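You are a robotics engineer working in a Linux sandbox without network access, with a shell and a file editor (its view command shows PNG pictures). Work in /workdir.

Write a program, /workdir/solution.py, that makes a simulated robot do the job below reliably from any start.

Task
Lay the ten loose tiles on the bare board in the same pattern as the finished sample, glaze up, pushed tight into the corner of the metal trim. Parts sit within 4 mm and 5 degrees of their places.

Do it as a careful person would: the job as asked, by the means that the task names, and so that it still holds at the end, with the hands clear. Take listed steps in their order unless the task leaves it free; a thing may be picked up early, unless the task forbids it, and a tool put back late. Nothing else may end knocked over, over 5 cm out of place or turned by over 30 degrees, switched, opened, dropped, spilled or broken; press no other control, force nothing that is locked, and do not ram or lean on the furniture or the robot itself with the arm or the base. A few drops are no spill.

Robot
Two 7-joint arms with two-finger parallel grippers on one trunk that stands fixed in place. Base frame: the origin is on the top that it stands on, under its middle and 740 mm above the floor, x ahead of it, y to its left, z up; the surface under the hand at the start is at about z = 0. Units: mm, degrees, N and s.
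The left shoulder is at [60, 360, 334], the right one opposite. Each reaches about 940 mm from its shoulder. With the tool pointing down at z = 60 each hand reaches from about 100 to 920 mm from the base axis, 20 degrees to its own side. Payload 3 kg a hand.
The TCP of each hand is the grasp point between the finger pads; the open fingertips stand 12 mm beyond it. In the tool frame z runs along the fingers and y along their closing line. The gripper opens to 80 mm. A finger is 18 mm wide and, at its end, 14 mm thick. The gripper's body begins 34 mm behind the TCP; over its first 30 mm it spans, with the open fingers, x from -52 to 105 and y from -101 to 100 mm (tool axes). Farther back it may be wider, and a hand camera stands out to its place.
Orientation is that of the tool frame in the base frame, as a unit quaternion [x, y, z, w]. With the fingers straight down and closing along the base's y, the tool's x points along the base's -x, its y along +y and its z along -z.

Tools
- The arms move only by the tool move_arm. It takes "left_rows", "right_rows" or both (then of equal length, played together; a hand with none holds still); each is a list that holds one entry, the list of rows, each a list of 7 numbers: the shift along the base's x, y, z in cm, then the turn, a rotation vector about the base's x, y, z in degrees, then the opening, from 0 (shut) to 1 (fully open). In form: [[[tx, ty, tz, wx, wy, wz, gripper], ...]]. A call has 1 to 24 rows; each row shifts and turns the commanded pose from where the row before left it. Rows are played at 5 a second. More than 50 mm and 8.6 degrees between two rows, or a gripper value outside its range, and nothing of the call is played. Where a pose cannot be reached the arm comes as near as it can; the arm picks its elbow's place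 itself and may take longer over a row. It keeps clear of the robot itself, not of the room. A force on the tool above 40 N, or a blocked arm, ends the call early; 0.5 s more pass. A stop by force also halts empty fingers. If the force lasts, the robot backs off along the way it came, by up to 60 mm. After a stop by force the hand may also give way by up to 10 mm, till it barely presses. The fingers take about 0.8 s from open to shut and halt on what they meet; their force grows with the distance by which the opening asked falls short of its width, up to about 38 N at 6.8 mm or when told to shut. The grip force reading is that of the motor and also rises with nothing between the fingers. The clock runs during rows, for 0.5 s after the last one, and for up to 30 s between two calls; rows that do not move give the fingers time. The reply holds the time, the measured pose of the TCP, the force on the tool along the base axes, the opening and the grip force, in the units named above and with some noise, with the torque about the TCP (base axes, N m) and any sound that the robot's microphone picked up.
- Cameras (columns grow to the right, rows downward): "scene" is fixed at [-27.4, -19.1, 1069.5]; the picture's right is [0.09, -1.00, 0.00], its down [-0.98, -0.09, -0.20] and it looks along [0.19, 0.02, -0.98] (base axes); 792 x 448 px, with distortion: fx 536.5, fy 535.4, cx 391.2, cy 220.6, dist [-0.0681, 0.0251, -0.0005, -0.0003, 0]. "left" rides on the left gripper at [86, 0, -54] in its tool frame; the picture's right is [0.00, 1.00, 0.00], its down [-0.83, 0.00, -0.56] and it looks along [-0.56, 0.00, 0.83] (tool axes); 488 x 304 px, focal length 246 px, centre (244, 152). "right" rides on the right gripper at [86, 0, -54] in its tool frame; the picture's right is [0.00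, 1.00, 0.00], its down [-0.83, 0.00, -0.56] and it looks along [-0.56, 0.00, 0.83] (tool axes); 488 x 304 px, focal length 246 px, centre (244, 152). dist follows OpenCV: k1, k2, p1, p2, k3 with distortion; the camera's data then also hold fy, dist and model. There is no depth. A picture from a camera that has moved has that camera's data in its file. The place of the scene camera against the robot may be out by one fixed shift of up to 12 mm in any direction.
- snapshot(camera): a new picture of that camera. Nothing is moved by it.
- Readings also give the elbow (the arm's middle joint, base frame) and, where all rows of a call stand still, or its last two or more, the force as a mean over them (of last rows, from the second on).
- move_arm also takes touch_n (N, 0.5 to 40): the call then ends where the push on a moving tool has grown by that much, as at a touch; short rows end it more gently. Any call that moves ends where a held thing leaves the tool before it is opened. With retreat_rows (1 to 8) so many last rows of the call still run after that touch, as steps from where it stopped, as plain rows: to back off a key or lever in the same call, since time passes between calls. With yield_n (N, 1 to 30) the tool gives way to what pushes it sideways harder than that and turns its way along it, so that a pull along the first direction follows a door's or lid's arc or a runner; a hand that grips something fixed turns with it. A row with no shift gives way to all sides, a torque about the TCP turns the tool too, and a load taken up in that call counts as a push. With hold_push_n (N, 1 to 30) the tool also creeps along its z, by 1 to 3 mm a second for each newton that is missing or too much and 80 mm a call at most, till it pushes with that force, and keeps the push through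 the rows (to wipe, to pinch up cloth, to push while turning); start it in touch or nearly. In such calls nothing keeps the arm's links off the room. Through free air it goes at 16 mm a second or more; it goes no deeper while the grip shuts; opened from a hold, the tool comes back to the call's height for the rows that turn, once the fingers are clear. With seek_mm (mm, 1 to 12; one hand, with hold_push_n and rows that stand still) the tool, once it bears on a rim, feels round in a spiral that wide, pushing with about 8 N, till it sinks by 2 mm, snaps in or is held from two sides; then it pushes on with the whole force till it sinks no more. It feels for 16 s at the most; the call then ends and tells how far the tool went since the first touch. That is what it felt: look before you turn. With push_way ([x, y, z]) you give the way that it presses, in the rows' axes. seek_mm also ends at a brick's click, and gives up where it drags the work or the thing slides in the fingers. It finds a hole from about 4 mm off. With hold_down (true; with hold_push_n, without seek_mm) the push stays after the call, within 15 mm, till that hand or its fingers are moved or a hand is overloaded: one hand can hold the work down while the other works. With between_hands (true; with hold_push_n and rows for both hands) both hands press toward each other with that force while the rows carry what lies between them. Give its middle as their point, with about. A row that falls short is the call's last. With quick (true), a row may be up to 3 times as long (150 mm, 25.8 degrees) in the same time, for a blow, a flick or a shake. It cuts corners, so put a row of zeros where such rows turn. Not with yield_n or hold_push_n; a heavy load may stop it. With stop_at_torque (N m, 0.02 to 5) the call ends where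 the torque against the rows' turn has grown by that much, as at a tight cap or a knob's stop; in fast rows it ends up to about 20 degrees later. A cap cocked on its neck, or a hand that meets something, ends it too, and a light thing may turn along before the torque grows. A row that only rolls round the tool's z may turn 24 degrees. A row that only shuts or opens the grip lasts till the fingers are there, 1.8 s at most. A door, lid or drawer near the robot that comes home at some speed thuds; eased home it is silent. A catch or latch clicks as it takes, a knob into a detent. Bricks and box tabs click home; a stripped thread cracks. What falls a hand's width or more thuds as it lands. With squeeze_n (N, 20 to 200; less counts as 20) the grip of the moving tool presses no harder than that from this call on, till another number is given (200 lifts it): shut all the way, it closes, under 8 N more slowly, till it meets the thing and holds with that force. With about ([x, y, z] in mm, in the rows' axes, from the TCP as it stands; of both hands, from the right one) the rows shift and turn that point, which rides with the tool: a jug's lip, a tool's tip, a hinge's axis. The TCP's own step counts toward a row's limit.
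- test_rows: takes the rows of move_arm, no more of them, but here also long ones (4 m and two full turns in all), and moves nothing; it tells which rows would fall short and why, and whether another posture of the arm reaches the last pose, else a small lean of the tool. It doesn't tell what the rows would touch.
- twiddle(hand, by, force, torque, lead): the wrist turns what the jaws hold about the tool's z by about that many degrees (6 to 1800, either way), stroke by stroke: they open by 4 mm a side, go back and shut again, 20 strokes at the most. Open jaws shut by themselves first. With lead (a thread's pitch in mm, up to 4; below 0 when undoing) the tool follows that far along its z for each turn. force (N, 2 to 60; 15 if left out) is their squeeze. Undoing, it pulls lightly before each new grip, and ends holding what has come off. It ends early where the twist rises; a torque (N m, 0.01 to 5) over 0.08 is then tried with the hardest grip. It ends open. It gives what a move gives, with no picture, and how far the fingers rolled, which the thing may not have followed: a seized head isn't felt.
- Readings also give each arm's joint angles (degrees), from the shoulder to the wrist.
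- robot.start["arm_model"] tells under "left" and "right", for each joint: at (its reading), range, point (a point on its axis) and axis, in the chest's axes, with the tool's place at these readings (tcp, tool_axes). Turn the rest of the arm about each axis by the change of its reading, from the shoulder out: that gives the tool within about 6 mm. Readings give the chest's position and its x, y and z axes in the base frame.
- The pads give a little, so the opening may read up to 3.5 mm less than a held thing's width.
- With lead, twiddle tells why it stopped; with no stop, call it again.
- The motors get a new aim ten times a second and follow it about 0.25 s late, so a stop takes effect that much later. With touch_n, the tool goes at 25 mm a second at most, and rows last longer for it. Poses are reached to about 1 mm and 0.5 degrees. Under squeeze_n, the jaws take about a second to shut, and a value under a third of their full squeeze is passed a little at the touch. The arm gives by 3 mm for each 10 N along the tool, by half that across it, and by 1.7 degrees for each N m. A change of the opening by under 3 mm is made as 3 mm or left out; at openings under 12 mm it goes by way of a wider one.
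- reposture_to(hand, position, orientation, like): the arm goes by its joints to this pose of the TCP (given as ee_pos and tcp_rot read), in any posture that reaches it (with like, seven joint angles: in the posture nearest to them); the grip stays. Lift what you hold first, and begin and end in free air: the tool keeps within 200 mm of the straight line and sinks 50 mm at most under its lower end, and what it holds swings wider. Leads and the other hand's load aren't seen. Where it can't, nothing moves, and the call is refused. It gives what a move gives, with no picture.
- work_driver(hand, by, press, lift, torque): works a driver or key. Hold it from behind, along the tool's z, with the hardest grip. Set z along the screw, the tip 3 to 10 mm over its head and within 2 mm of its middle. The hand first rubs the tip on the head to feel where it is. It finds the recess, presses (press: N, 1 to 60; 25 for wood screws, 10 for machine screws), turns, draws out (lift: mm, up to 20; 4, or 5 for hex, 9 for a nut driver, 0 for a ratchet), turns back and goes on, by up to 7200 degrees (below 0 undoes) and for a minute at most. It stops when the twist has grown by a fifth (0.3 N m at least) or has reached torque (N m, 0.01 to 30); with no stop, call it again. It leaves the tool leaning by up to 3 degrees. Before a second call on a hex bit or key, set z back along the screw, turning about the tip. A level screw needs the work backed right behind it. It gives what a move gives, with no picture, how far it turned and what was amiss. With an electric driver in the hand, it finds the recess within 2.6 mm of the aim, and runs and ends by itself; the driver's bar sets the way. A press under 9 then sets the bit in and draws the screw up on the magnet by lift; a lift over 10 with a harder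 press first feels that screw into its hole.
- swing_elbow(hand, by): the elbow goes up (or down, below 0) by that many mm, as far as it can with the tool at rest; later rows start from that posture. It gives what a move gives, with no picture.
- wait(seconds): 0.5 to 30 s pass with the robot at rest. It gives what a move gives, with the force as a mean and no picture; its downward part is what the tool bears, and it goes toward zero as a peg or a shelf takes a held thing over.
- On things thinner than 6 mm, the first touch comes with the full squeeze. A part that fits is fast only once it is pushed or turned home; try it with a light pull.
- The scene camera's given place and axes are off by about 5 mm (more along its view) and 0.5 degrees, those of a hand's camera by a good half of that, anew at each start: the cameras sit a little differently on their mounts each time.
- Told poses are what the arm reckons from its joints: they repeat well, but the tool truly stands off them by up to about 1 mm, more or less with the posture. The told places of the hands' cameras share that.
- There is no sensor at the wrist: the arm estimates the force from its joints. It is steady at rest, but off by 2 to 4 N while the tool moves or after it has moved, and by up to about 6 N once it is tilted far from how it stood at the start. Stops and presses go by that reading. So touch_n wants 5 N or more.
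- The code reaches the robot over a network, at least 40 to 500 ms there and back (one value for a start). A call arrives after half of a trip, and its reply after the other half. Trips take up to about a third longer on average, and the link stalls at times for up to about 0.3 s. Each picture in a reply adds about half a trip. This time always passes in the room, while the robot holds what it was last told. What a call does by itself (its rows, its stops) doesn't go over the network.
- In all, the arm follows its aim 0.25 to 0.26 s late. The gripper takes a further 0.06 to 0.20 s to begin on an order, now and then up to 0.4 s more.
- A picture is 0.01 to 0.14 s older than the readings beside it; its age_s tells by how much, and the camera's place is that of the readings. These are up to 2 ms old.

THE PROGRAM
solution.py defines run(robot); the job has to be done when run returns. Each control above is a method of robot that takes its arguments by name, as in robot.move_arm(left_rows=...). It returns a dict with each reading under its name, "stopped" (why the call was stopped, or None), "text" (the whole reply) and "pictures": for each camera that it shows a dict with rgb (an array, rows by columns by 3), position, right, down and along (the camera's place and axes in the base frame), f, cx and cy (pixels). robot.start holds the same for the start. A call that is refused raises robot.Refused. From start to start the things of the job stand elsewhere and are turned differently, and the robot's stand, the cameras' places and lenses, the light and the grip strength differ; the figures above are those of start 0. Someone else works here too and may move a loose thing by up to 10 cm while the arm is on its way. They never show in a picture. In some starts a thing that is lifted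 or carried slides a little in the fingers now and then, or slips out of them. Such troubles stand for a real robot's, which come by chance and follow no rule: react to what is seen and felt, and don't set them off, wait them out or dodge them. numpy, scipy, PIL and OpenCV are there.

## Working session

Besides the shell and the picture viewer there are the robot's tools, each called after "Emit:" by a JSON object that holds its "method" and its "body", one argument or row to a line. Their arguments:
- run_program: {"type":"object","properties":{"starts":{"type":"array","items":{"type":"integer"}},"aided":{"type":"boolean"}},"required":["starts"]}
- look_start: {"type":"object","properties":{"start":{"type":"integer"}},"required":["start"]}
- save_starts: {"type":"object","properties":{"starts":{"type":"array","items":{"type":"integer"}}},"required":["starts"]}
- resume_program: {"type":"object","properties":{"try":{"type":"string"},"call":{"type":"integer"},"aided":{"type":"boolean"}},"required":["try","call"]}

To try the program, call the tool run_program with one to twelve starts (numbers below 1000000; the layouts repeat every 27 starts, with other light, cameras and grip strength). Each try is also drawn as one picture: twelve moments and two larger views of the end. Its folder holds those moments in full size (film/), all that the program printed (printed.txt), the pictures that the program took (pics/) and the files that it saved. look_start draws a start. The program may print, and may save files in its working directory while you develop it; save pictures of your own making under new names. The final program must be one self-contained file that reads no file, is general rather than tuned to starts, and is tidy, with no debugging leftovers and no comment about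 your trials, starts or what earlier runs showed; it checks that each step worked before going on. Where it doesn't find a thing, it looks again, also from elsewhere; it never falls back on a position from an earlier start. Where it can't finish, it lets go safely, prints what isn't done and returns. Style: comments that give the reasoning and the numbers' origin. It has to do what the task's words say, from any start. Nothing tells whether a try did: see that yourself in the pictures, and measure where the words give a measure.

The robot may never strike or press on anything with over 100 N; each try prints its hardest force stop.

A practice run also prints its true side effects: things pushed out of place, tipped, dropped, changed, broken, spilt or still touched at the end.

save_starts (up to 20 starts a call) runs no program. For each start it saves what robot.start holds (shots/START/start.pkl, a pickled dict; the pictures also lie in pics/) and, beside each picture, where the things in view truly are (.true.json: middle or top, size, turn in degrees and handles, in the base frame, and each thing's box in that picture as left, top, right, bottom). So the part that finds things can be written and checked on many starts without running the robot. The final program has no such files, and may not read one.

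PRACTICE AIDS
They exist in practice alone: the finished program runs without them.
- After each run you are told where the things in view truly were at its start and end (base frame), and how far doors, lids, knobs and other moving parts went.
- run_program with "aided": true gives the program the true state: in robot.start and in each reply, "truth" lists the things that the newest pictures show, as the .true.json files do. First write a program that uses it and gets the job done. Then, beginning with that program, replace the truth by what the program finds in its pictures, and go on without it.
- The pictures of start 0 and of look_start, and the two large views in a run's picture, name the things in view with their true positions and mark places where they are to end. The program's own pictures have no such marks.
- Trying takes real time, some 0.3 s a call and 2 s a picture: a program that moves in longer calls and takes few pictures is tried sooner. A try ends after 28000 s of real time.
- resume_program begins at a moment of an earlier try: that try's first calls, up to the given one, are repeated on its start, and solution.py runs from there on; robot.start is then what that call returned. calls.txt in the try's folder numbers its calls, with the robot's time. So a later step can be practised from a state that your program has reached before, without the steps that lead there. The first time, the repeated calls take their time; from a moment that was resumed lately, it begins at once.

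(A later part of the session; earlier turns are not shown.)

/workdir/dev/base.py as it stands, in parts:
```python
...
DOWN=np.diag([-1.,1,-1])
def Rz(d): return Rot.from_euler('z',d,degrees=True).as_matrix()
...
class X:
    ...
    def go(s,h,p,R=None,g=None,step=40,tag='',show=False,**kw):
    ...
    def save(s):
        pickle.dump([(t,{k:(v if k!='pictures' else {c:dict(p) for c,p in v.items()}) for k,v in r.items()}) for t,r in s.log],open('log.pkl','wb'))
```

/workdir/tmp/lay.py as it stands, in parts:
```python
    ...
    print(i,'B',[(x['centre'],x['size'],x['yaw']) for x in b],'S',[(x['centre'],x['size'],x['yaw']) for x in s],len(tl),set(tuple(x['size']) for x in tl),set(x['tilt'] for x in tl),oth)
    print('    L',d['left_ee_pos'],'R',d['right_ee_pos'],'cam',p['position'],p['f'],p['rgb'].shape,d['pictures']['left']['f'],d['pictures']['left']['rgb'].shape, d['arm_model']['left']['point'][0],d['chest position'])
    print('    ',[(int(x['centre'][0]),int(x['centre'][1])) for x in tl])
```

View /workdir/runs/005_start0/film.png

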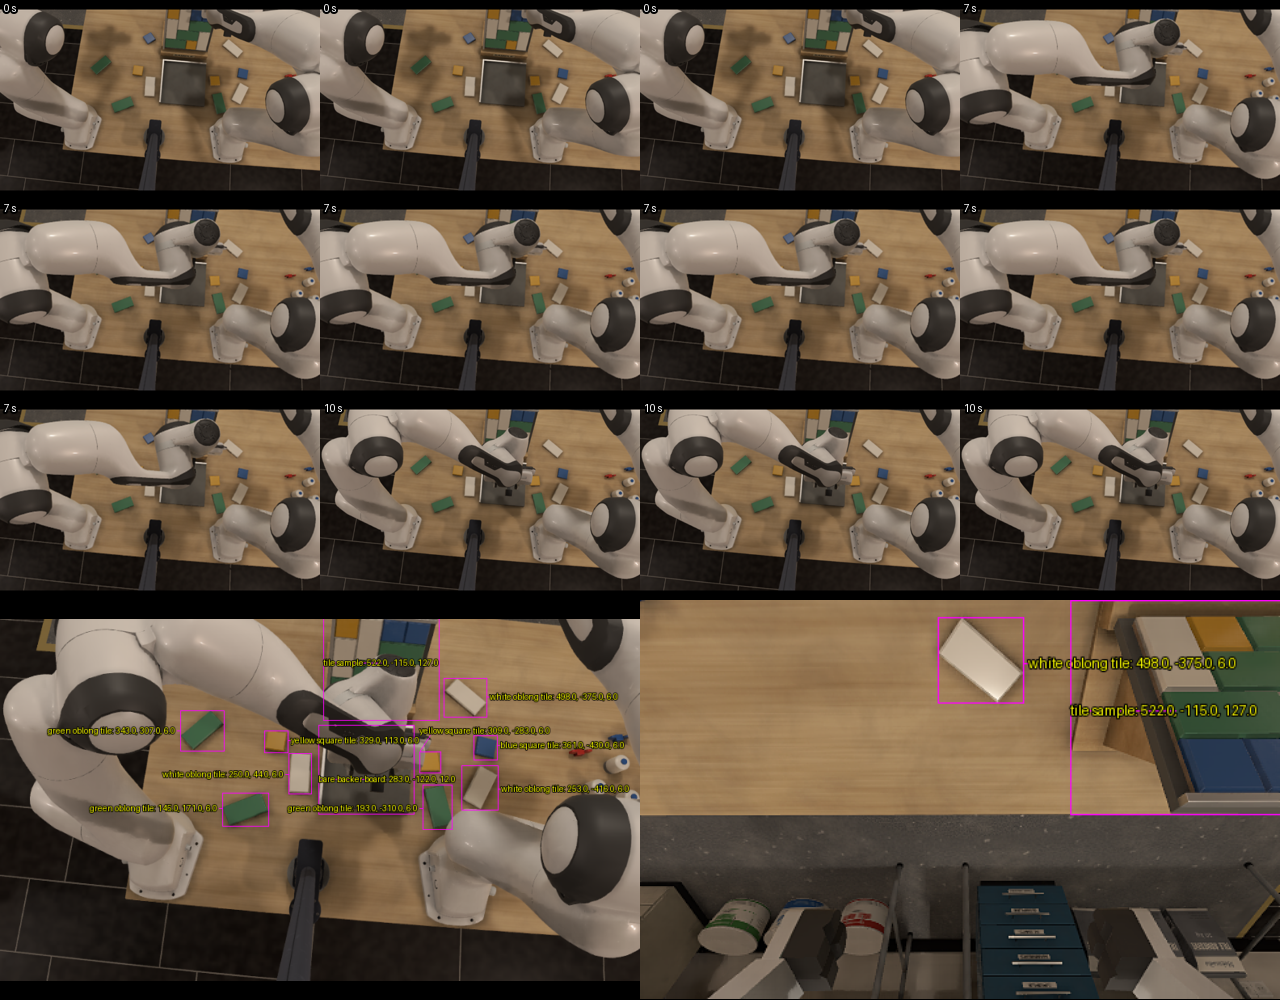

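```bash
cd /workdir; cat > dev/mont.py <<'E'
import sys,cv2,numpy as np
def mont(ims,cols,out,scale=1):
    ims=[cv2.resize(i,None,fx=scale,fy=scale,interpolation=cv2.INTER_CUBIC if scale>1 else cv2.INTER_AREA) for i in ims]
    h=max(i.shape[0] for i in ims); w=max(i.shape[1] for i in ims)
    rows=(len(ims)+cols-1)//cols
    M=np.zeros((rows*h,cols*w,3),np.uint8)
    for k,i in enumerate(ims):
        if i.ndim==2: i=np.dstack([i]*3)
        M[k//cols*h:k//cols*h+i.shape[0],k%cols*w:k%cols*w+i.shape[1]]=i
    cv2.imwrite(out,M)
if __name__=='__main__':
    mont([cv2.imread(f) for f in sys.argv[4:]],int(sys.argv[2]),sys.argv[1],float(sys.argv[3]))
E
python3 dev/mont.py tmp/m0.png 1 2.5 runs/005_start0/pics/005_left.png runs/005_start0/pics/007_left.png
```

```text
(no output)
```

View /workdir/tmp/m0.png

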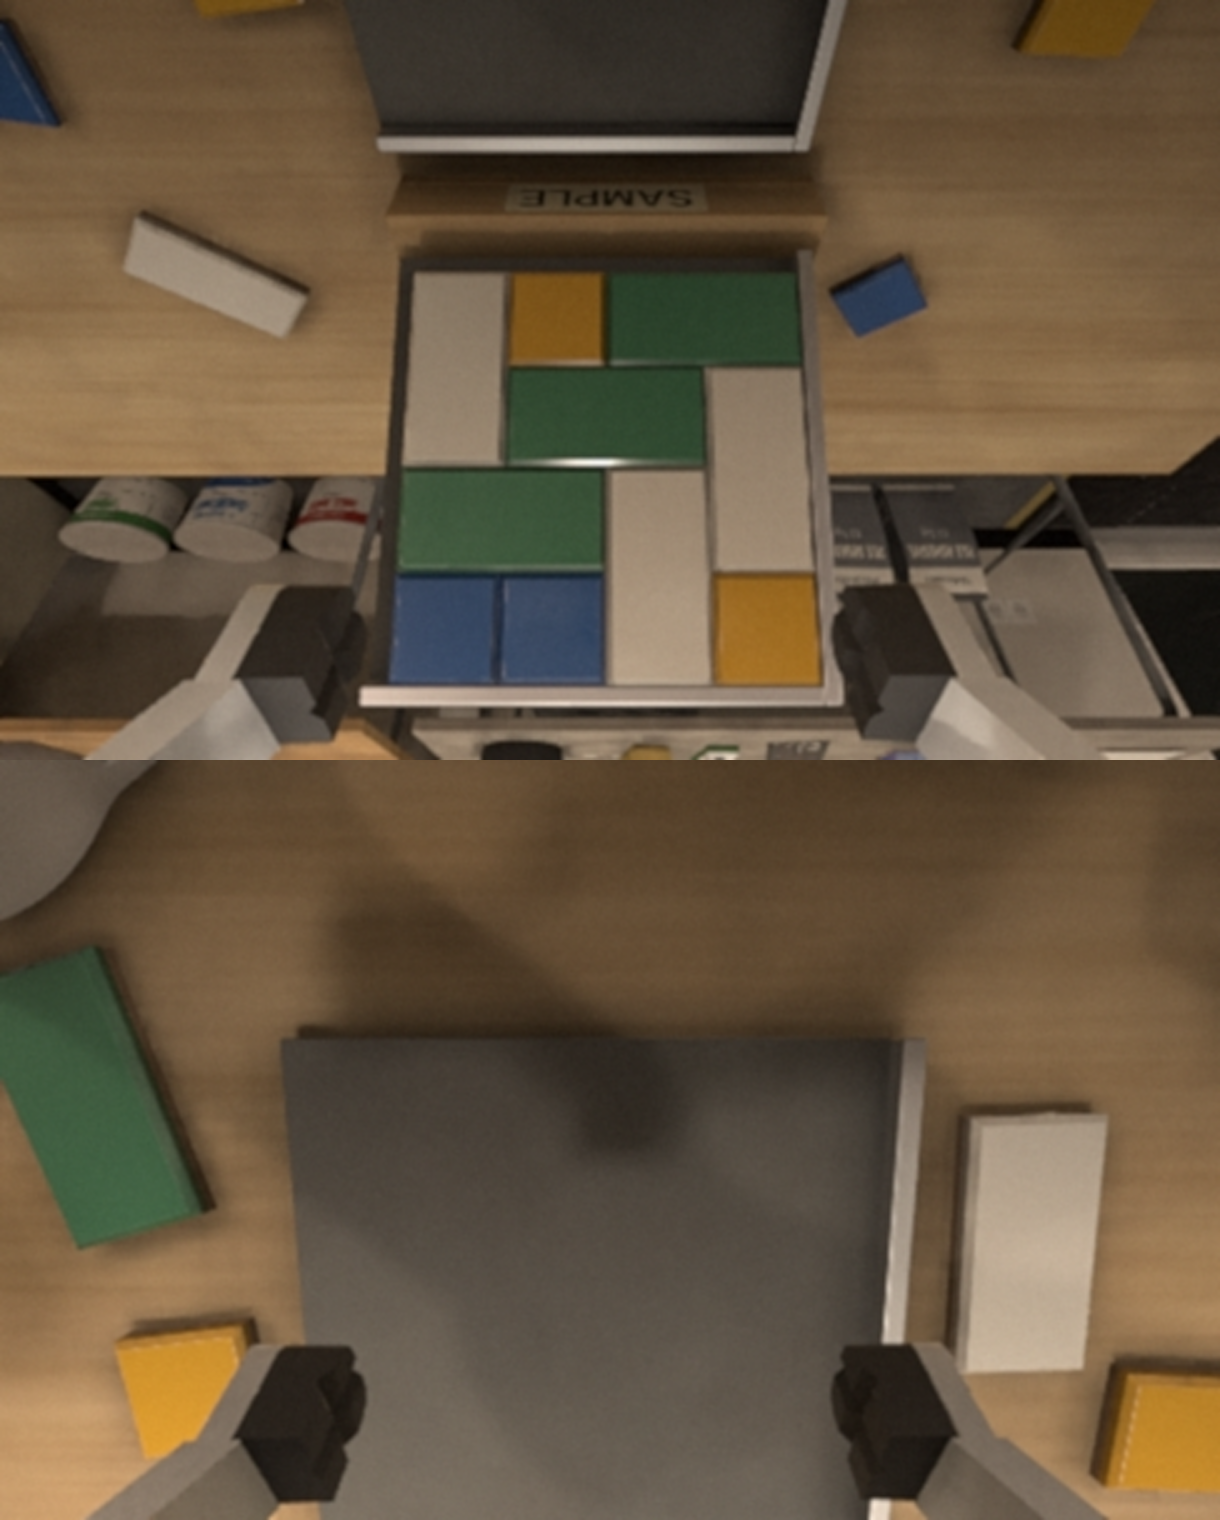

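```bash
cd /workdir; cat > dev/cam.py <<'E'
import numpy as np, cv2, pickle, json
def proj(c,P):
    P=np.asarray(P,float); d=P-np.asarray(c['position'])
    z=d@np.asarray(c['along']); x=d@np.asarray(c['right'])/z; y=d@np.asarray(c['down'])/z
    if 'dist' in c:
        k1,k2,p1,p2,k3=c['dist']; r=x*x+y*y; g=1+k1*r+k2*r*r+k3*r**3
        x,y=x*g+2*p1*x*y+p2*(r+2*x*x),y*g+p1*(r+2*y*y)+2*p2*x*y
    o=np.stack([c['f']*x+c['cx'],c.get('fy',c['f'])*y+c['cy']],-1)-0.5
    o[z<=1]=-1e4
    return o
def ray(c,uv):
    uv=np.asarray(uv,float).reshape(-1,1,2)+0.5
    K=np.array([[c['f'],0,c['cx']],[0,c.get('fy',c['f']),c['cy']],[0,0,1]])
    n=cv2.undistortPoints(uv,K,np.asarray(c.get('dist',np.zeros(5)),float)).reshape(-1,2)
    return n[:,:1]*np.asarray(c['right'])+n[:,1:]*np.asarray(c['down'])+np.asarray(c['along'])
def plane(c,o,a,b,ra,rb,s=1.0,grid=0):
    """picture of plane o+a*u+b*v; u to the right, v up"""
    u=np.arange(ra[0],ra[1],1/s); v=np.arange(rb[1],rb[0],-1/s)
    U,V=np.meshgrid(u,v); P=np.asarray(o,float)+U[...,None]*np.asarray(a,float)+V[...,None]*np.asarray(b,float)
    m=proj(c,P).astype(np.float32)
    im=cv2.remap(np.ascontiguousarray(c['rgb'][:,:,::-1]),m[...,0],m[...,1],cv2.INTER_CUBIC)
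    if grid:
        ov=im.copy()
        for g in range(int(np.ceil(ra[0]/grid))*grid,int(ra[1]),grid):
            x=int(round((g-ra[0])*s)); cv2.line(ov,(x,0),(x,im.shape[0]),(0,255,255),1); cv2.putText(im,str(g),(x+1,12),0,.4,(0,255,255));cv2.putText(ov,str(g),(x+1,12),0,.4,(0,255,255))
        for g in range(int(np.ceil(rb[0]/grid))*grid,int(rb[1]),grid):
            y=int(round((rb[1]-g)*s)); cv2.line(ov,(0,y),(im.shape[1],y),(0,255,255),1); cv2.putText(im,str(g),(0,y-1),0,.4,(0,255,255));cv2.putText(ov,str(g),(0,y-1),0,.4,(0,255,255))
        im=cv2.addWeighted(im,.75,ov,.25,0)
    return im
def start(i): return pickle.load(open(f'/workdir/shots/{i}/start.pkl','rb'))
def truth(i): return json.load(open(f'/workdir/shots/{i}/pics/000_scene.true.json'))['things']
E
cat > tmp/a.py <<'E'
import sys; sys.path.insert(0,'dev')
from cam import *; from mont import mont
ims=[plane(start(i)['pictures']['scene'],[0,0,0],[1,0,0],[0,0,1],(-400,200),(-20,800),.85,50) for i in (12,13,10,33,19,16)]
mont(ims,3,'tmp/m0.png')
E
python3 tmp/a.py
```

```text
(no output)
```

View /workdir/tmp/m0.png

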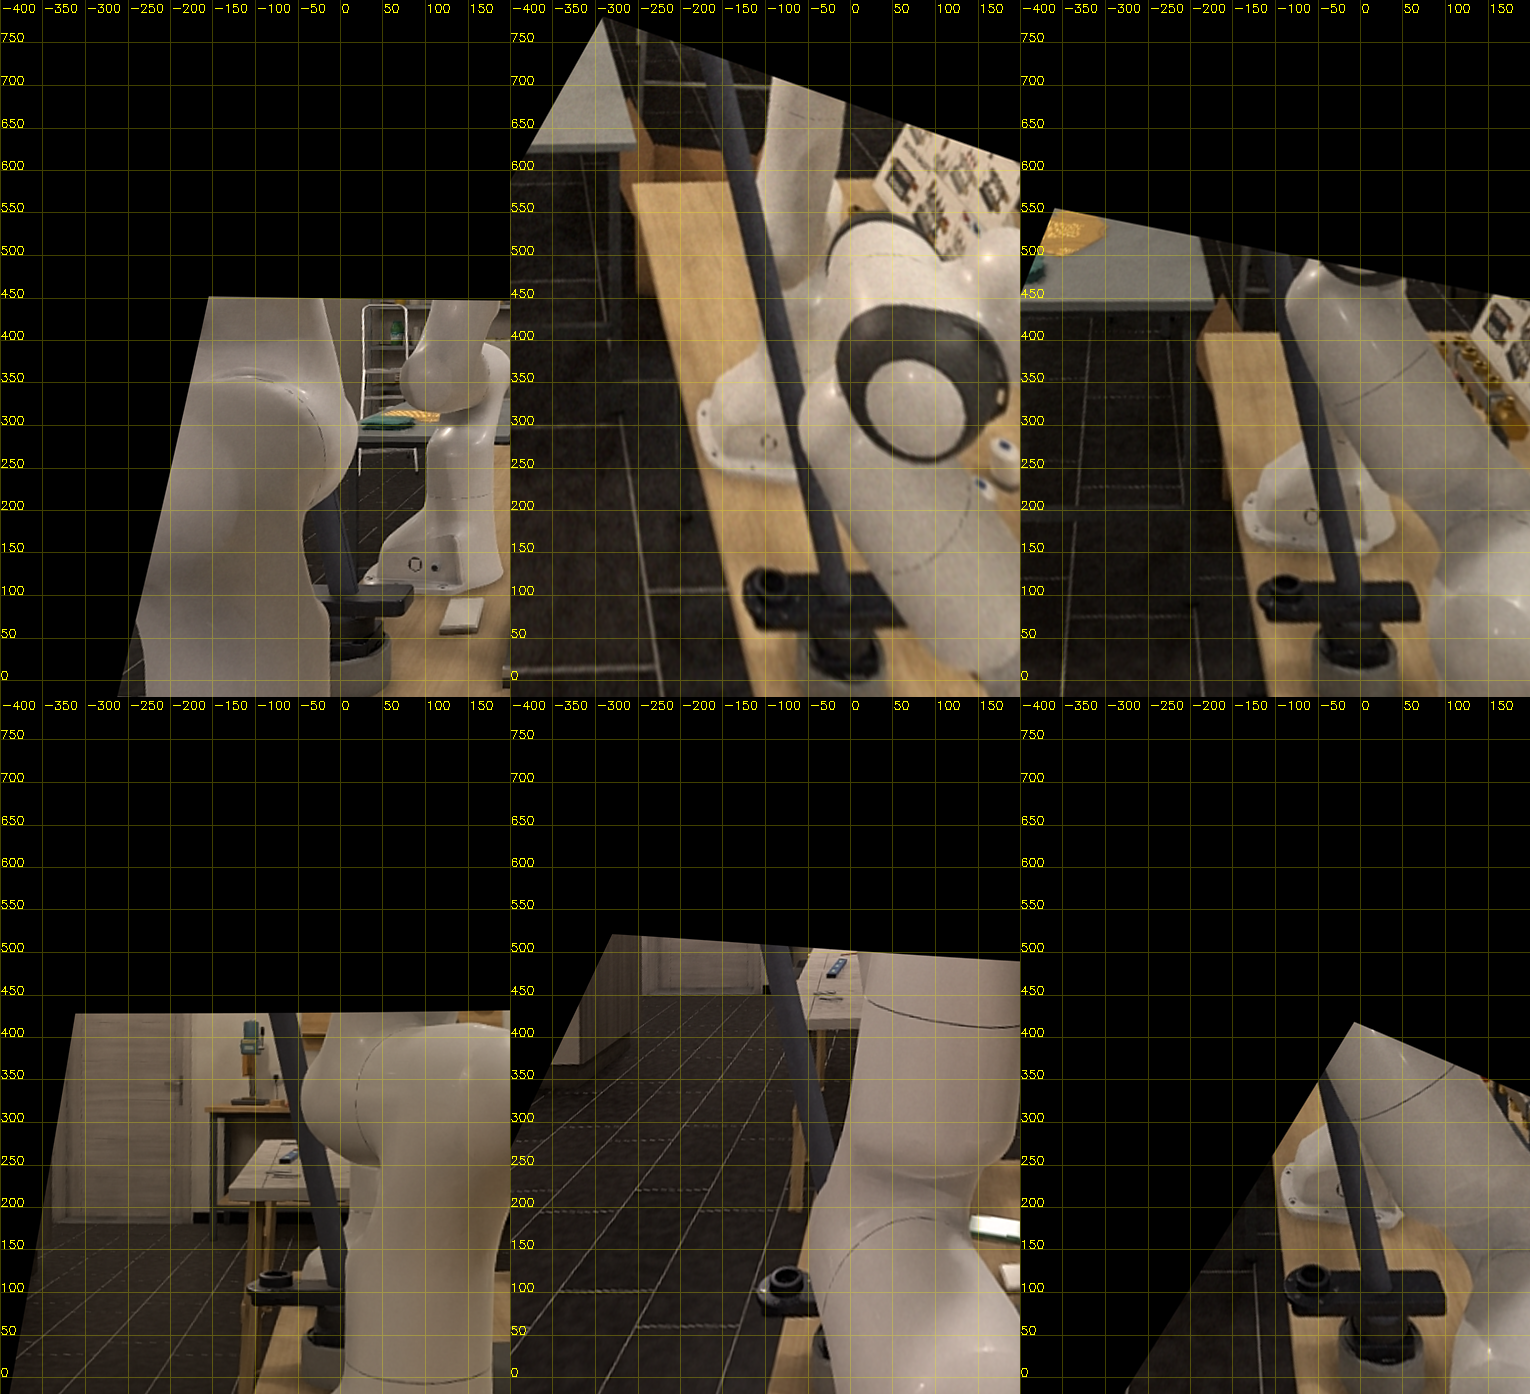

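```bash
cd /workdir; cat dev/base.py > solution.py; cat >> solution.py <<'E'
import re
def probe(x,h,R,tgt,dirn,r0,step,tag,g=0.8):
    # approach point tgt from direction dirn
    d=np.array([np.cos(np.radians(dirn)),np.sin(np.radians(dirn)),0])
    p0=np.array(tgt,float)+d*r0
    w=R if isinstance(R,list) else [Rot.from_matrix(R@x.R[h].T).as_rotvec(degrees=True)]
    pre=[[0,0,0,*map(float,k),g] for k in w]+[[*map(float,(p0-x.p[h])/10),0,0,0,g]]
    rows=pre+[[*map(float,-d*step/10),0,0,0,g]]*(24-len(pre))
    t=x.r.test_rows(**{h+'_rows':[rows]})['text']
    m=re.search(r'\(row (\d+): ([^;]*); short by ([\d.]+) mm and ([\d.]+)',t)
    if m: print(tag,'dir',dirn,'fail at r',r0-(int(m[1])-len(pre))*step,m[2],m[3],m[4])
    else: print(tag,dirn,t)
def run(robot):
    x=X(robot)
    try:
        x.go('right',[500,-350,400])
        x.go('left',[500,360,400])
        x.go('left',[380,680,400],Rz(45)@DOWN)
        x.go('left',[60,810,400],Rz(90)@DOWN)
        x.go('right',[350,0,350])
        for z in (24,100):
          for yaw in (0,45,90,135,180,-45):
            for d in (-90,-45,-20):
                probe(x,'right',[[0,0,yaw/2]]*2,[60,360,z],d,260,8,f'ped z{z} yaw{yaw}')
        for z in (14,60,150,300):
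          for yaw in (0,45,90,135,180,-45):
            for d in (0,45,-45,90):
                probe(x,'right',[[0,0,yaw/2]]*2,[0,0,z],d,250,10,f'pole z{z} yaw{yaw}')
    finally: x.save()
E
```

```text
(no output)
```

Emit:
{"method": "run_program", "body": {
  "starts": [0],
  "aided": true
}}

```text
start 0: the program ran to its end; ended at 38 s after 137 calls; force stops 0; side effects: none; picture: runs/006_start0/film.png
truly, at the start (base frame, mm): bare backer board middle [283.0, -122.0, 12.0], turned -90.0 degrees; yellow square tile middle [309.0, -283.0, 6.0], turned 7.0 degrees; white oblong tile middle [250.0, 44.0, 6.0], turned -178.0 degrees; white oblong tile middle [253.0, -416.0, 6.0], turned -25.0 degrees; blue square tile middle [515.0, 73.0, 6.0], turned 127.0 degrees; blue square tile middle [361.0, -430.0, 6.0], turned -9.0 degrees; green oblong tile middle [343.0, 307.0, 6.0], turned -42.0 degrees; green oblong tile middle [193.0, -310.0, 6.0], turned 16.0 degrees; green oblong tile middle [145.0, 171.0, 6.0], turned -64.0 degrees; yellow square tile middle [329.0, 113.0, 6.0], turned 87.0 degrees; white oblong tile middle [498.0, -375.0, 6.0], turned -128.0 degrees; tile sample middle [522.0, -115.0, 127.0], turned -90.0 degrees
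truly, at the end (base frame, mm): bare backer board middle [283.0, -122.0, 12.0], turned -90.0 degrees; yellow square tile middle [309.0, -283.0, 6.0], turned 7.0 degrees; white oblong tile middle [250.0, 44.0, 6.0], turned -178.0 degrees; white oblong tile middle [253.0, -416.0, 6.0], turned -25.0 degrees; blue square tile middle [515.0, 73.0, 6.0], turned 127.0 degrees; green oblong tile middle [343.0, 307.0, 6.0], turned -42.0 degrees; green oblong tile middle [193.0, -310.0, 6.0], turned 16.0 degrees; green oblong tile middle [145.0, 171.0, 6.0], turned -64.0 degrees; yellow square tile middle [329.0, 113.0, 6.0], turned 87.0 degrees; white oblong tile middle [498.0, -375.0, 6.0], turned -128.0 degrees; tile sample middle [522.0, -115.0, 127.0], turned -90.0 degrees
e z150 yaw135 dir -45 fail at r 250 joint 2, 4 at its end (1 is at the shoulder) 45.0 0.0
pole z150 yaw135 dir 90 fail at r 250 the arm would meet the other arm 167.0 0.0
pole z150 yaw180 dir 0 fail at r 60 the arm would meet the robot's body 7.0 0.0
pole z150 yaw180 dir 45 fail at r 110 the arm would meet the robot's body 6.0 0.0
pole z150 yaw180 dir -45 fail at r 250 joint 2, 4 at its end (1 is at the shoulder) 45.0 0.0
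pole z150 yaw180 dir 90 fail at r 250 the arm would meet the other arm 216.0 0.0
pole z150 yaw-45 dir 0 fail at r 80 the arm would meet the robot's body 8.0 0.0
pole z150 yaw-45 dir 45 fail at r 140 the arm would meet the robot's body 9.0 0.0
pole z150 yaw-45 dir -45 fail at r 250 joint 2, 4 at its end (1 is at the shoulder) 45.0 0.0
pole z150 yaw-45 dir 90 fail at r 250 the arm would meet the robot's body 141.0 0.0
pole z300 yaw0 dir 0 fail at r 60 the arm would meet the robot's body 10.0 0.0
pole z300 yaw0 dir 45 fail at r 250 the arm would meet the other arm 20.0 0.0
pole z300 yaw0 dir -45 fail at r 40 the arm would meet the robot's body 10.0 0.0
pole z300 yaw0 dir 90 fail at r 250 the arm would meet the other arm 200.0 0.0
pole z300 yaw45 0 every row is in reach
pole z300 yaw45 dir 45 fail at r 250 the arm would meet the other arm 39.0 0.0
pole z300 yaw45 dir -45 fail at r 50 the arm would meet the robot's body 4.0 0.0
pole z300 yaw45 dir 90 fail at r 250 the arm would meet the other arm 185.0 0.0
pole z300 yaw90 dir 0 fail at r 70 the arm would meet the robot's body 9.0 0.0
pole z300 yaw90 dir 45 fail at r 50 the arm would meet the robot's body 5.0 0.0
pole z300 yaw90 dir -45 fail at r 50 the arm would meet the robot's body 4.0 0.0
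pole z300 yaw90 dir 90 fail at r 250 the arm would meet the other arm 140.0 0.0
pole z300 yaw135 0 every row is in reach
pole z300 yaw135 45 every row is in reach
pole z300 yaw135 -45 every row is in reach
pole z300 yaw135 dir 90 fail at r 250 the arm would meet the other arm 140.0 0.0
pole z300 yaw180 0 every row is in reach
pole z300 yaw180 dir 45 fail at r 250 the arm would meet the other arm 22.0 0.0
pole z300 yaw180 -45 every row is in reach
pole z300 yaw180 dir 90 fail at r 250 the arm would meet the other arm 200.0 0.0
pole z300 yaw-45 dir 0 fail at r 40 the arm would meet the robot's body 10.0 0.0
pole z300 yaw-45 dir 45 fail at r 250 the arm would meet the other arm 43.0 0.0
pole z300 yaw-45 -45 every row is in reach
pole z300 yaw-45 dir 90 fail at r 250 the arm would meet the other arm 167.0 0.0
```

```bash
cd /workdir; cat runs/006_start0/printed.txt | sed "s/the arm would meet the robot's body/BODY/; s/fail at//" | cut -c1-170
```

```text
 right dt 0.8 t 1.8 want [ 500 -350  400] got [499.3, -350.0, 400.1] [0.0, 1.0, 0.0, 0.0] F [1.0, 0.4, 1.1] w 79.9 0.0 [-7.9, -21.5, 8.1, 130.9, 3.2, 70.5, -1.4] None []
 left dt 0.9 t 3.8 want [500 360 400] got [499.9, 360.0, 399.5] [-0.001, 1.0, -0.001, 0.001] F [0.4, -1.1, 0.3] w 79.9 0.2 [2.5, -21.3, -2.2, 131.0, -0.8, 70.2, 0.7] None
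 left dt 1.2 t 6.6 want [380 680 400] got [380.3, 680.6, 399.9] [-0.382, 0.924, 0.001, 0.001] F [1.4, -0.6, 2.6] w 79.9 0.0 [-20.0, -20.6, -22.1, 128.7, -8.2, 70.5, 6.7] 
 left dt 1.4 t 9.1 want [ 60 810 400] got [59.3, 809.9, 399.7] [0.708, -0.706, 0.001, -0.001] F [1.7, -0.7, 1.7] w 79.9 0.1 [-43.9, -26.2, -40.0, 128.7, -17.1, 72.7, 14.4
 right dt 1.1 t 11.8 want [350   0 350] got [349.4, 0.2, 350.3] [0.0, 1.0, -0.002, 0.0] F [1.2, -0.1, 0.2] w 79.9 0.0 [7.0, -20.7, 40.8, 132.4, 14.7, 64.5, 39.5] None []
ped z24 yaw0 dir -90  r 260 BODY 13.0 0.0
ped z24 yaw0 dir -45  r 164 the arm would meet the other arm 5.0 0.0
ped z24 yaw0 dir -20  r 204 BODY 4.0 0.0
ped z24 yaw45 dir -90  r 260 BODY 42.0 0.0
ped z24 yaw45 dir -45  r 204 BODY 6.0 0.0
ped z24 yaw45 dir -20  r 188 BODY 8.0 0.0
ped z24 yaw90 dir -90  r 148 BODY 7.0 0.0
ped z24 yaw90 dir -45  r 164 the arm would meet the other arm 5.0 0.0
ped z24 yaw90 dir -20  r 196 BODY 5.0 0.0
ped z24 yaw135 dir -90  r 260 BODY 53.0 0.0
ped z24 yaw135 dir -45  r 156 the arm would meet the other arm 10.0 0.0
ped z24 yaw135 dir -20  r 148 BODY 9.0 0.0
ped z24 yaw180 dir -90  r 196 BODY 7.0 0.0
ped z24 yaw180 dir -45  r 172 BODY 7.0 0.0
ped z24 yaw180 dir -20  r 148 BODY 11.0 0.0
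ped z24 yaw-45 dir -90  r 260 BODY 109.0 0.0
ped z24 yaw-45 dir -45  r 204 BODY 11.0 0.0
ped z24 yaw-45 dir -20  r 196 BODY 4.0 0.0
ped z100 yaw0 dir -90  r 196 BODY 8.0 0.0
ped z100 yaw0 dir -45  r 188 the arm would meet the other arm 6.0 0.0
ped z100 yaw0 dir -20  r 196 the arm would meet the other arm 8.0 0.0
ped z100 yaw45 dir -90  r 260 BODY 11.0 0.0
ped z100 yaw45 dir -45  r 196 BODY 10.0 0.0
ped z100 yaw45 dir -20  r 188 the arm would meet the other arm 8.0 0.0
ped z100 yaw90 dir -90  r 164 the arm would meet the other arm 5.0 0.0
ped z100 yaw90 dir -45  r 188 the arm would meet the other arm 6.0 0.0
ped z100 yaw90 dir -20  r 196 BODY 8.0 0.0
ped z100 yaw135 dir -90  r 164 the arm would meet the other arm 7.0 0.0
ped z100 yaw135 dir -45  r 188 the arm would meet the other arm 6.0 0.0
ped z100 yaw135 dir -20  r 188 the arm would meet the other arm 8.0 0.0
ped z100 yaw180 dir -90  r 196 BODY 7.0 0.0
ped z100 yaw180 dir -45  r 188 the arm would meet the other arm 6.0 0.0
ped z100 yaw180 dir -20  r 188 the arm would meet the other arm 7.0 0.0
ped z100 yaw-45 dir -90  r 260 BODY 86.0 0.0
ped z100 yaw-45 dir -45  r 196 BODY 6.0 0.0
ped z100 yaw-45 dir -20  r 244 the arm would meet the other arm 6.0 0.0
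pole z14 yaw0 dir 0  r 140 BODY 4.0 0.0
pole z14 yaw0 dir 45  r 90 BODY 10.0 0.0
pole z14 yaw0 dir -45  r 150 BODY 8.0 0.0
pole z14 yaw0 dir 90  r 250 BODY 169.0 0.0
pole z14 yaw45 dir 0  r 90 BODY 8.0 0.0
pole z14 yaw45 dir 45  r 140 BODY 4.0 0.0
pole z14 yaw45 dir -45  r 140 BODY 9.0 0.0
pole z14 yaw45 dir 90  r 250 the arm would meet the other arm 150.0 0.0
pole z14 yaw90 dir 0  r 140 BODY 6.0 0.0
pole z14 yaw90 dir 45  r 90 BODY 8.0 0.0
pole z14 yaw90 dir -45  r 110 BODY 10.0 0.0
pole z14 yaw90 dir 90  r 250 the arm would meet the other arm 149.0 0.0
pole z14 yaw135 dir 0  r 90 BODY 6.0 0.0
pole z14 yaw135 dir 45  r 140 BODY 6.0 0.0
pole z14 yaw135 dir -45  r 110 BODY 10.0 0.0
pole z14 yaw135 dir 90  r 250 the arm would meet the other arm 149.0 0.0
pole z14 yaw180 dir 0  r 80 BODY 6.0 0.0
pole z14 yaw180 dir 45  r 90 BODY 8.0 0.0
pole z14 yaw180 dir -45  r 110 BODY 10.0 0.0
pole z14 yaw180 dir 90  r 250 BODY 169.0 0.0
pole z14 yaw-45 dir 0  r 100 BODY 12.0 0.0
pole z14 yaw-45 dir 45  r 150 BODY 9.0 0.0
pole z14 yaw-45 dir -45  r 150 BODY 10.0 0.0
pole z14 yaw-45 dir 90  r 250 the arm would meet the other arm 149.0 0.0
pole z60 yaw0 dir 0  r 110 BODY 13.0 0.0
pole z60 yaw0 dir 45  r 80 BODY 9.0 0.0
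pole z60 yaw0 dir -45  r 250 joint 4 at its end (1 is at the shoulder) 61.0 0.0
pole z60 yaw0 dir 90  r 250 the arm would meet the other arm 146.0 0.0
pole z60 yaw45 dir 0  r 80 BODY 9.0 0.0
pole z60 yaw45 dir 45  r 120 BODY 5.0 0.0
pole z60 yaw45 dir -45  r 250 joint 4 at its end (1 is at the shoulder) 66.0 0.0
pole z60 yaw45 dir 90  r 250 the arm would meet the other arm 144.0 0.0
pole z60 yaw90 dir 0  r 120 BODY 4.0 0.0
pole z60 yaw90 dir 45  r 80 BODY 9.0 0.0
pole z60 yaw90 dir -45  r 250 joint 4 at its end (1 is at the shoulder) 61.0 0.0
pole z60 yaw90 dir 90  r 250 the arm would meet the other arm 144.0 0.0
pole z60 yaw135 dir 0  r 80 BODY 9.0 0.0
pole z60 yaw135 dir 45  r 120 BODY 11.0 0.0
pole z60 yaw135 dir -45  r 250 joint 4 at its end (1 is at the shoulder) 61.0 0.0
pole z60 yaw135 dir 90  r 250 the arm would meet the other arm 144.0 0.0
pole z60 yaw180 dir 0  r 60 BODY 11.0 0.0
pole z60 yaw180 dir 45  r 80 BODY 9.0 0.0
pole z60 yaw180 dir -45  r 250 joint 4 at its end (1 is at the shoulder) 66.0 0.0
pole z60 yaw180 dir 90  r 250 the arm would meet the other arm 144.0 0.0
pole z60 yaw-45 dir 0  r 90 BODY 10.0 0.0
pole z60 yaw-45 dir 45  r 160 BODY 6.0 0.0
pole z60 yaw-45 dir -45  r 250 joint 4 at its end (1 is at the shoulder) 66.0 0.0
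pole z60 yaw-45 dir 90  r 250 BODY 162.0 0.0
pole z150 yaw0 dir 0  r 110 BODY 9.0 0.0
pole z150 yaw0 dir 45  r 100 BODY 10.0 0.0
pole z150 yaw0 dir -45  r 250 joint 2, 4 at its end (1 is at the shoulder) 45.0 0.0
pole z150 yaw0 dir 90  r 250 the arm would meet the other arm 216.0 0.0
pole z150 yaw45 0 every row is in reach
pole z150 yaw45 dir 45  r 100 BODY 10.0 0.0
pole z150 yaw45 dir -45  r 250 joint 2, 4 at its end (1 is at the shoulder) 45.0 0.0
pole z150 yaw45 dir 90  r 250 the arm would meet the other arm 139.0 0.0
pole z150 yaw90 dir 0  r 90 BODY 10.0 0.0
pole z150 yaw90 dir 45  r 100 BODY 8.0 0.0
pole z150 yaw90 dir -45  r 250 joint 2, 4 at its end (1 is at the shoulder) 45.0 0.0
pole z150 yaw90 dir 90  r 250 the arm would meet the other arm 138.0 0.0
pole z150 yaw135 0 every row is in reach
pole z150 yaw135 dir 45  r 100 BODY 6.0 0.0
pole z150 yaw135 dir -45  r 250 joint 2, 4 at its end (1 is at the shoulder) 45.0 0.0
pole z150 yaw135 dir 90  r 250 the arm would meet the other arm 167.0 0.0
pole z150 yaw180 dir 0  r 60 BODY 7.0 0.0
pole z150 yaw180 dir 45  r 110 BODY 6.0 0.0
pole z150 yaw180 dir -45  r 250 joint 2, 4 at its end (1 is at the shoulder) 45.0 0.0
pole z150 yaw180 dir 90  r 250 the arm would meet the other arm 216.0 0.0
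pole z150 yaw-45 dir 0  r 80 BODY 8.0 0.0
pole z150 yaw-45 dir 45  r 140 BODY 9.0 0.0
pole z150 yaw-45 dir -45  r 250 joint 2, 4 at its end (1 is at the shoulder) 45.0 0.0
pole z150 yaw-45 dir 90  r 250 BODY 141.0 0.0
pole z300 yaw0 dir 0  r 60 BODY 10.0 0.0
pole z300 yaw0 dir 45  r 250 the arm would meet the other arm 20.0 0.0
pole z300 yaw0 dir -45  r 40 BODY 10.0 0.0
pole z300 yaw0 dir 90  r 250 the arm would meet the other arm 200.0 0.0
pole z300 yaw45 0 every row is in reach
pole z300 yaw45 dir 45  r 250 the arm would meet the other arm 39.0 0.0
pole z300 yaw45 dir -45  r 50 BODY 4.0 0.0
pole z300 yaw45 dir 90  r 250 the arm would meet the other arm 185.0 0.0
pole z300 yaw90 dir 0  r 70 BODY 9.0 0.0
pole z300 yaw90 dir 45  r 50 BODY 5.0 0.0
pole z300 yaw90 dir -45  r 50 BODY 4.0 0.0
pole z300 yaw90 dir 90  r 250 the arm would meet the other arm 140.0 0.0
pole z300 yaw135 0 every row is in reach
pole z300 yaw135 45 every row is in reach
pole z300 yaw135 -45 every row is in reach
pole z300 yaw135 dir 90  r 250 the arm would meet the other arm 140.0 0.0
pole z300 yaw180 0 every row is in reach
pole z300 yaw180 dir 45  r 250 the arm would meet the other arm 22.0 0.0
pole z300 yaw180 -45 every row is in reach
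pole z300 yaw180 dir 90  r 250 the arm would meet the other arm 200.0 0.0
pole z300 yaw-45 dir 0  r 40 BODY 10.0 0.0
pole z300 yaw-45 dir 45  r 250 the arm would meet the other arm 43.0 0.0
pole z300 yaw-45 -45 every row is in reach
pole z300 yaw-45 dir 90  r 250 the arm would meet the other arm 167.0 0.0
```

```bash
cd /workdir; cat >> dev/base.py <<'E'
def tr(x,*names):
    r=x.r.snapshot(camera='right')
    print('   TRUTH',[(t['name'][:9],t['centre'],t['yaw'],t['tilt']) for t in r['truth'] if any(n in t['name'] for n in names)])
    x.log.append(('snap',r))
E
cat dev/base.py > solution.py; cat >> solution.py <<'E'
def run(robot):
    x=X(robot)
    h='right'
    try:
        x.go(h,[500,-350,380])
        x.go(h,[309,-283,200])
        x.go(h,[309,-283,80],Rz(7)@DOWN); tr(x,'yellow','board')
        x.go(h,[309,-283,20],g=.85)
        x.go(h,[309,-283,5],touch_n=6,step=2,tag='table'); 
        r=robot.wait(seconds=1); print(r['right_ee_pos'],r['right_wrist_force']); x.p[h]=np.array(r['right_ee_pos'])
        x.go(h,[309,-283,14]); tr(x,'yellow')
        x.go(h,[309,-283,14],g=0,tag='grip',show=True); tr(x,'yellow')
        x.go(h,[309,-283,60]); tr(x,'yellow')
        x.go(h,[340,-75,60],DOWN); tr(x,'yellow')
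        x.go(h,[340,-75,32]);
        x.go(h,[340,-75,15],touch_n=6,step=1,tag='board',show=True); tr(x,'yellow')
        r=robot.wait(seconds=1); print(r['right_ee_pos'],r['right_wrist_force']); x.p[h]=np.array(r['right_ee_pos'])
        z=x.p[h][2]+2
        x.go(h,[340,-75,z])
        for xx in (358,360,362,364,366,368,370,372):
            r=x.go(h,[xx,-75,z],step=4); tr(x,'yellow','board')
            if np.linalg.norm(r['right_wrist_force'])>20: break
        x.go(h,[340,-75,z],step=10)
        x.go(h,[340,-75,z],g=.75,tag='open'); tr(x,'yellow')
        x.go(h,[340,-75,60]); x.go(h,[340,-75,60],g=.2)
        x.go(h,[340,-75,40]);x.go(h,[340,-75,28],touch_n=5,step=1,tag='top')
        z=x.p[h][2]
        x.go(h,[320,-95,z],step=5,tag='drag'); tr(x,'yellow','board')
        x.go(h,[320,-95,z],Rz(20)@DOWN,step=5,tag='drag'); tr(x,'yellow','board')
        x.go(h,[320,-95,70],g=0); tr(x,'yellow','board')
    finally: x.save()
E
```

```text
(no output)
```

Emit:
{"method": "run_program", "body": {
  "starts": [0],
  "aided": true
}}

```text
start 0: the program ran to its end; ended at 52 s after 49 calls; force stops 0; side effects: none; picture: runs/007_start0/film.png
truly, at the start (base frame, mm): bare backer board middle [283.0, -122.0, 12.0], turned -90.0 degrees; yellow square tile middle [309.0, -283.0, 6.0], turned 7.0 degrees; white oblong tile middle [250.0, 44.0, 6.0], turned -178.0 degrees; white oblong tile middle [253.0, -416.0, 6.0], turned -25.0 degrees; blue square tile middle [515.0, 73.0, 6.0], turned 127.0 degrees; blue square tile middle [361.0, -430.0, 6.0], turned -9.0 degrees; green oblong tile middle [343.0, 307.0, 6.0], turned -42.0 degrees; green oblong tile middle [193.0, -310.0, 6.0], turned 16.0 degrees; green oblong tile middle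 [145.0, 171.0, 6.0], turned -64.0 degrees; yellow square tile middle [329.0, 113.0, 6.0], turned 87.0 degrees; white oblong tile middle [498.0, -375.0, 6.0], turned -128.0 degrees; tile sample middle [522.0, -115.0, 127.0], turned -90.0 degrees
truly, at the end (base frame, mm): bare backer board middle [283.0, -122.0, 12.0], turned -90.0 degrees; yellow square tile middle [309.0, -283.0, 6.0], turned 7.0 degrees; white oblong tile middle [250.0, 44.0, 6.0], turned -178.0 degrees; white oblong tile middle [253.0, -416.0, 6.0], turned -25.0 degrees; blue square tile middle [515.0, 73.0, 6.0], turned 127.0 degrees; blue square tile middle [361.0, -430.0, 6.0], turned -9.0 degrees; green oblong tile middle [343.0, 307.0, 6.0], turned -42.0 degrees; green oblong tile middle [193.0, -310.0, 6.0], turned 16.0 degrees; green oblong tile middle [145.0, 171.0, 6.0], turned -64.0 degrees; yellow square tile middle [329.0, 113.0, 6.0], turned 87.0 degrees; white oblong tile middle [498.0, -375.0, 6.0], turned -128.0 degrees; tile sample middle [522.0, -115.0, 127.0], turned -90.0 degrees
 0.4 t 36.3 want [372.  -75.   59.1] got [371.9, -75.2, 58.5] [0.036, 0.999, 0.0, -0.002] F [-2.0, 1.1, 1.8] w 0.0 25.4 [-56.0, -52.9, 109.8, 143.7, 79.4, 50.0, -4.9] None []
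   TRUTH [('bare back', [283.0, -122.0, 12.0], -90.0, 0), ('yellow sq', [309.0, -283.0, 6.0], 7.0, 0), ('yellow sq', [329.0, 113.0, 6.0], 87.0, 0)]
 right dt 0.7 t 38.1 want [340.  -75.   59.1] got [339.3, -74.2, 59.1] [0.036, 0.999, 0.0, -0.002] F [1.3, 0.2, 1.4] w 0.0 26.2 [-49.7, -50.9, 109.0, 147.6, 80.4, 48.2, -2.7] None []
open right dt 0.6 t 39.6 want [340.  -75.   59.1] got [339.4, -74.3, 58.9] [0.036, 0.999, 0.0, -0.002] F [1.3, 0.2, 1.4] w 60.4 0.1 [-49.8, -50.9, 109.0, 147.6, 80.3, 48.3, -2.7] None []
   TRUTH [('yellow sq', [309.0, -283.0, 6.0], 7.0, 0), ('yellow sq', [329.0, 113.0, 6.0], 87.0, 0)]
 right dt 0.4 t 40.7 want [340 -75  60] got [339.5, -74.3, 60.0] [0.036, 0.999, 0.0, -0.002] F [0.5, 0.5, 1.3] w 60.4 0.2 [-49.6, -50.8, 108.8, 147.6, 80.2, 48.3, -2.6] None []
 right dt 0.8 t 42.2 want [340 -75  60] got [339.4, -74.3, 59.8] [0.036, 0.999, 0.0, -0.002] F [0.5, 0.6, 1.3] w 15.5 0.1 [-49.6, -50.8, 108.8, 147.6, 80.2, 48.3, -2.6] None []
 right dt 0.4 t 43.1 want [340 -75  40] got [339.5, -74.4, 39.7] [0.036, 0.999, 0.0, -0.002] F [-0.5, 0.5, 0.5] w 15.5 0.0 [-52.7, -52.2, 113.0, 146.4, 83.6, 47.3, -4.4] None []
top right dt 1.2 t 46.2 want [340 -75  28] got [340.2, -74.6, 27.7] [0.036, 0.999, 0.0, -0.002] F [-0.8, 1.2, 0.3] w 15.5 0.2 [-55.2, -52.0, 116.0, 145.5, 84.8, 45.5, -5.4] None []
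drag right dt 1.0 t 48.1 want [320. -95.  28.] got [320.4, -94.3, 28.0] [0.036, 0.999, 0.0, -0.002] F [-0.8, -0.1, 0.3] w 15.5 0.1 [-52.0, -50.0, 115.6, 150.0, 87.1, 43.9, -7.2] None []
   TRUTH [('bare back', [283.0, -122.0, 12.0], -90.0, 0), ('yellow sq', [309.0, -283.0, 6.0], 7.0, 0), ('yellow sq', [329.0, 113.0, 6.0], 87.0, 0)]
drag right dt 0.6 t 49.7 want [320. -95.  28.] got [320.1, -94.6, 27.9] [-0.14, 0.99, 0.0, -0.002] F [-0.2, 0.8, 0.3] w 15.5 0.0 [-52.2, -49.5, 115.9, 150.1, 86.7, 43.4, -27.2] None []
   TRUTH [('bare back', [283.0, -122.0, 12.0], -90.0, 0), ('yellow sq', [309.0, -283.0, 6.0], 7.0, 0), ('yellow sq', [329.0, 113.0, 6.0], 87.0, 0)]
 right dt 0.5 t 51.1 want [320 -95  70] got [319.5, -94.1, 69.2] [-0.139, 0.99, 0.0, -0.002] F [0.7, 0.4, -1.5] w 0.0 29.6 [-44.9, -45.5, 106.1, 153.0, 78.2, 44.5, -22.3] None []
   TRUTH [('bare back', [283.0, -122.0, 12.0], -90.0, 0), ('yellow sq', [309.0, -283.0, 6.0], 7.0, 0), ('yellow sq', [329.0, 113.0, 6.0], 87.0, 0)]
```

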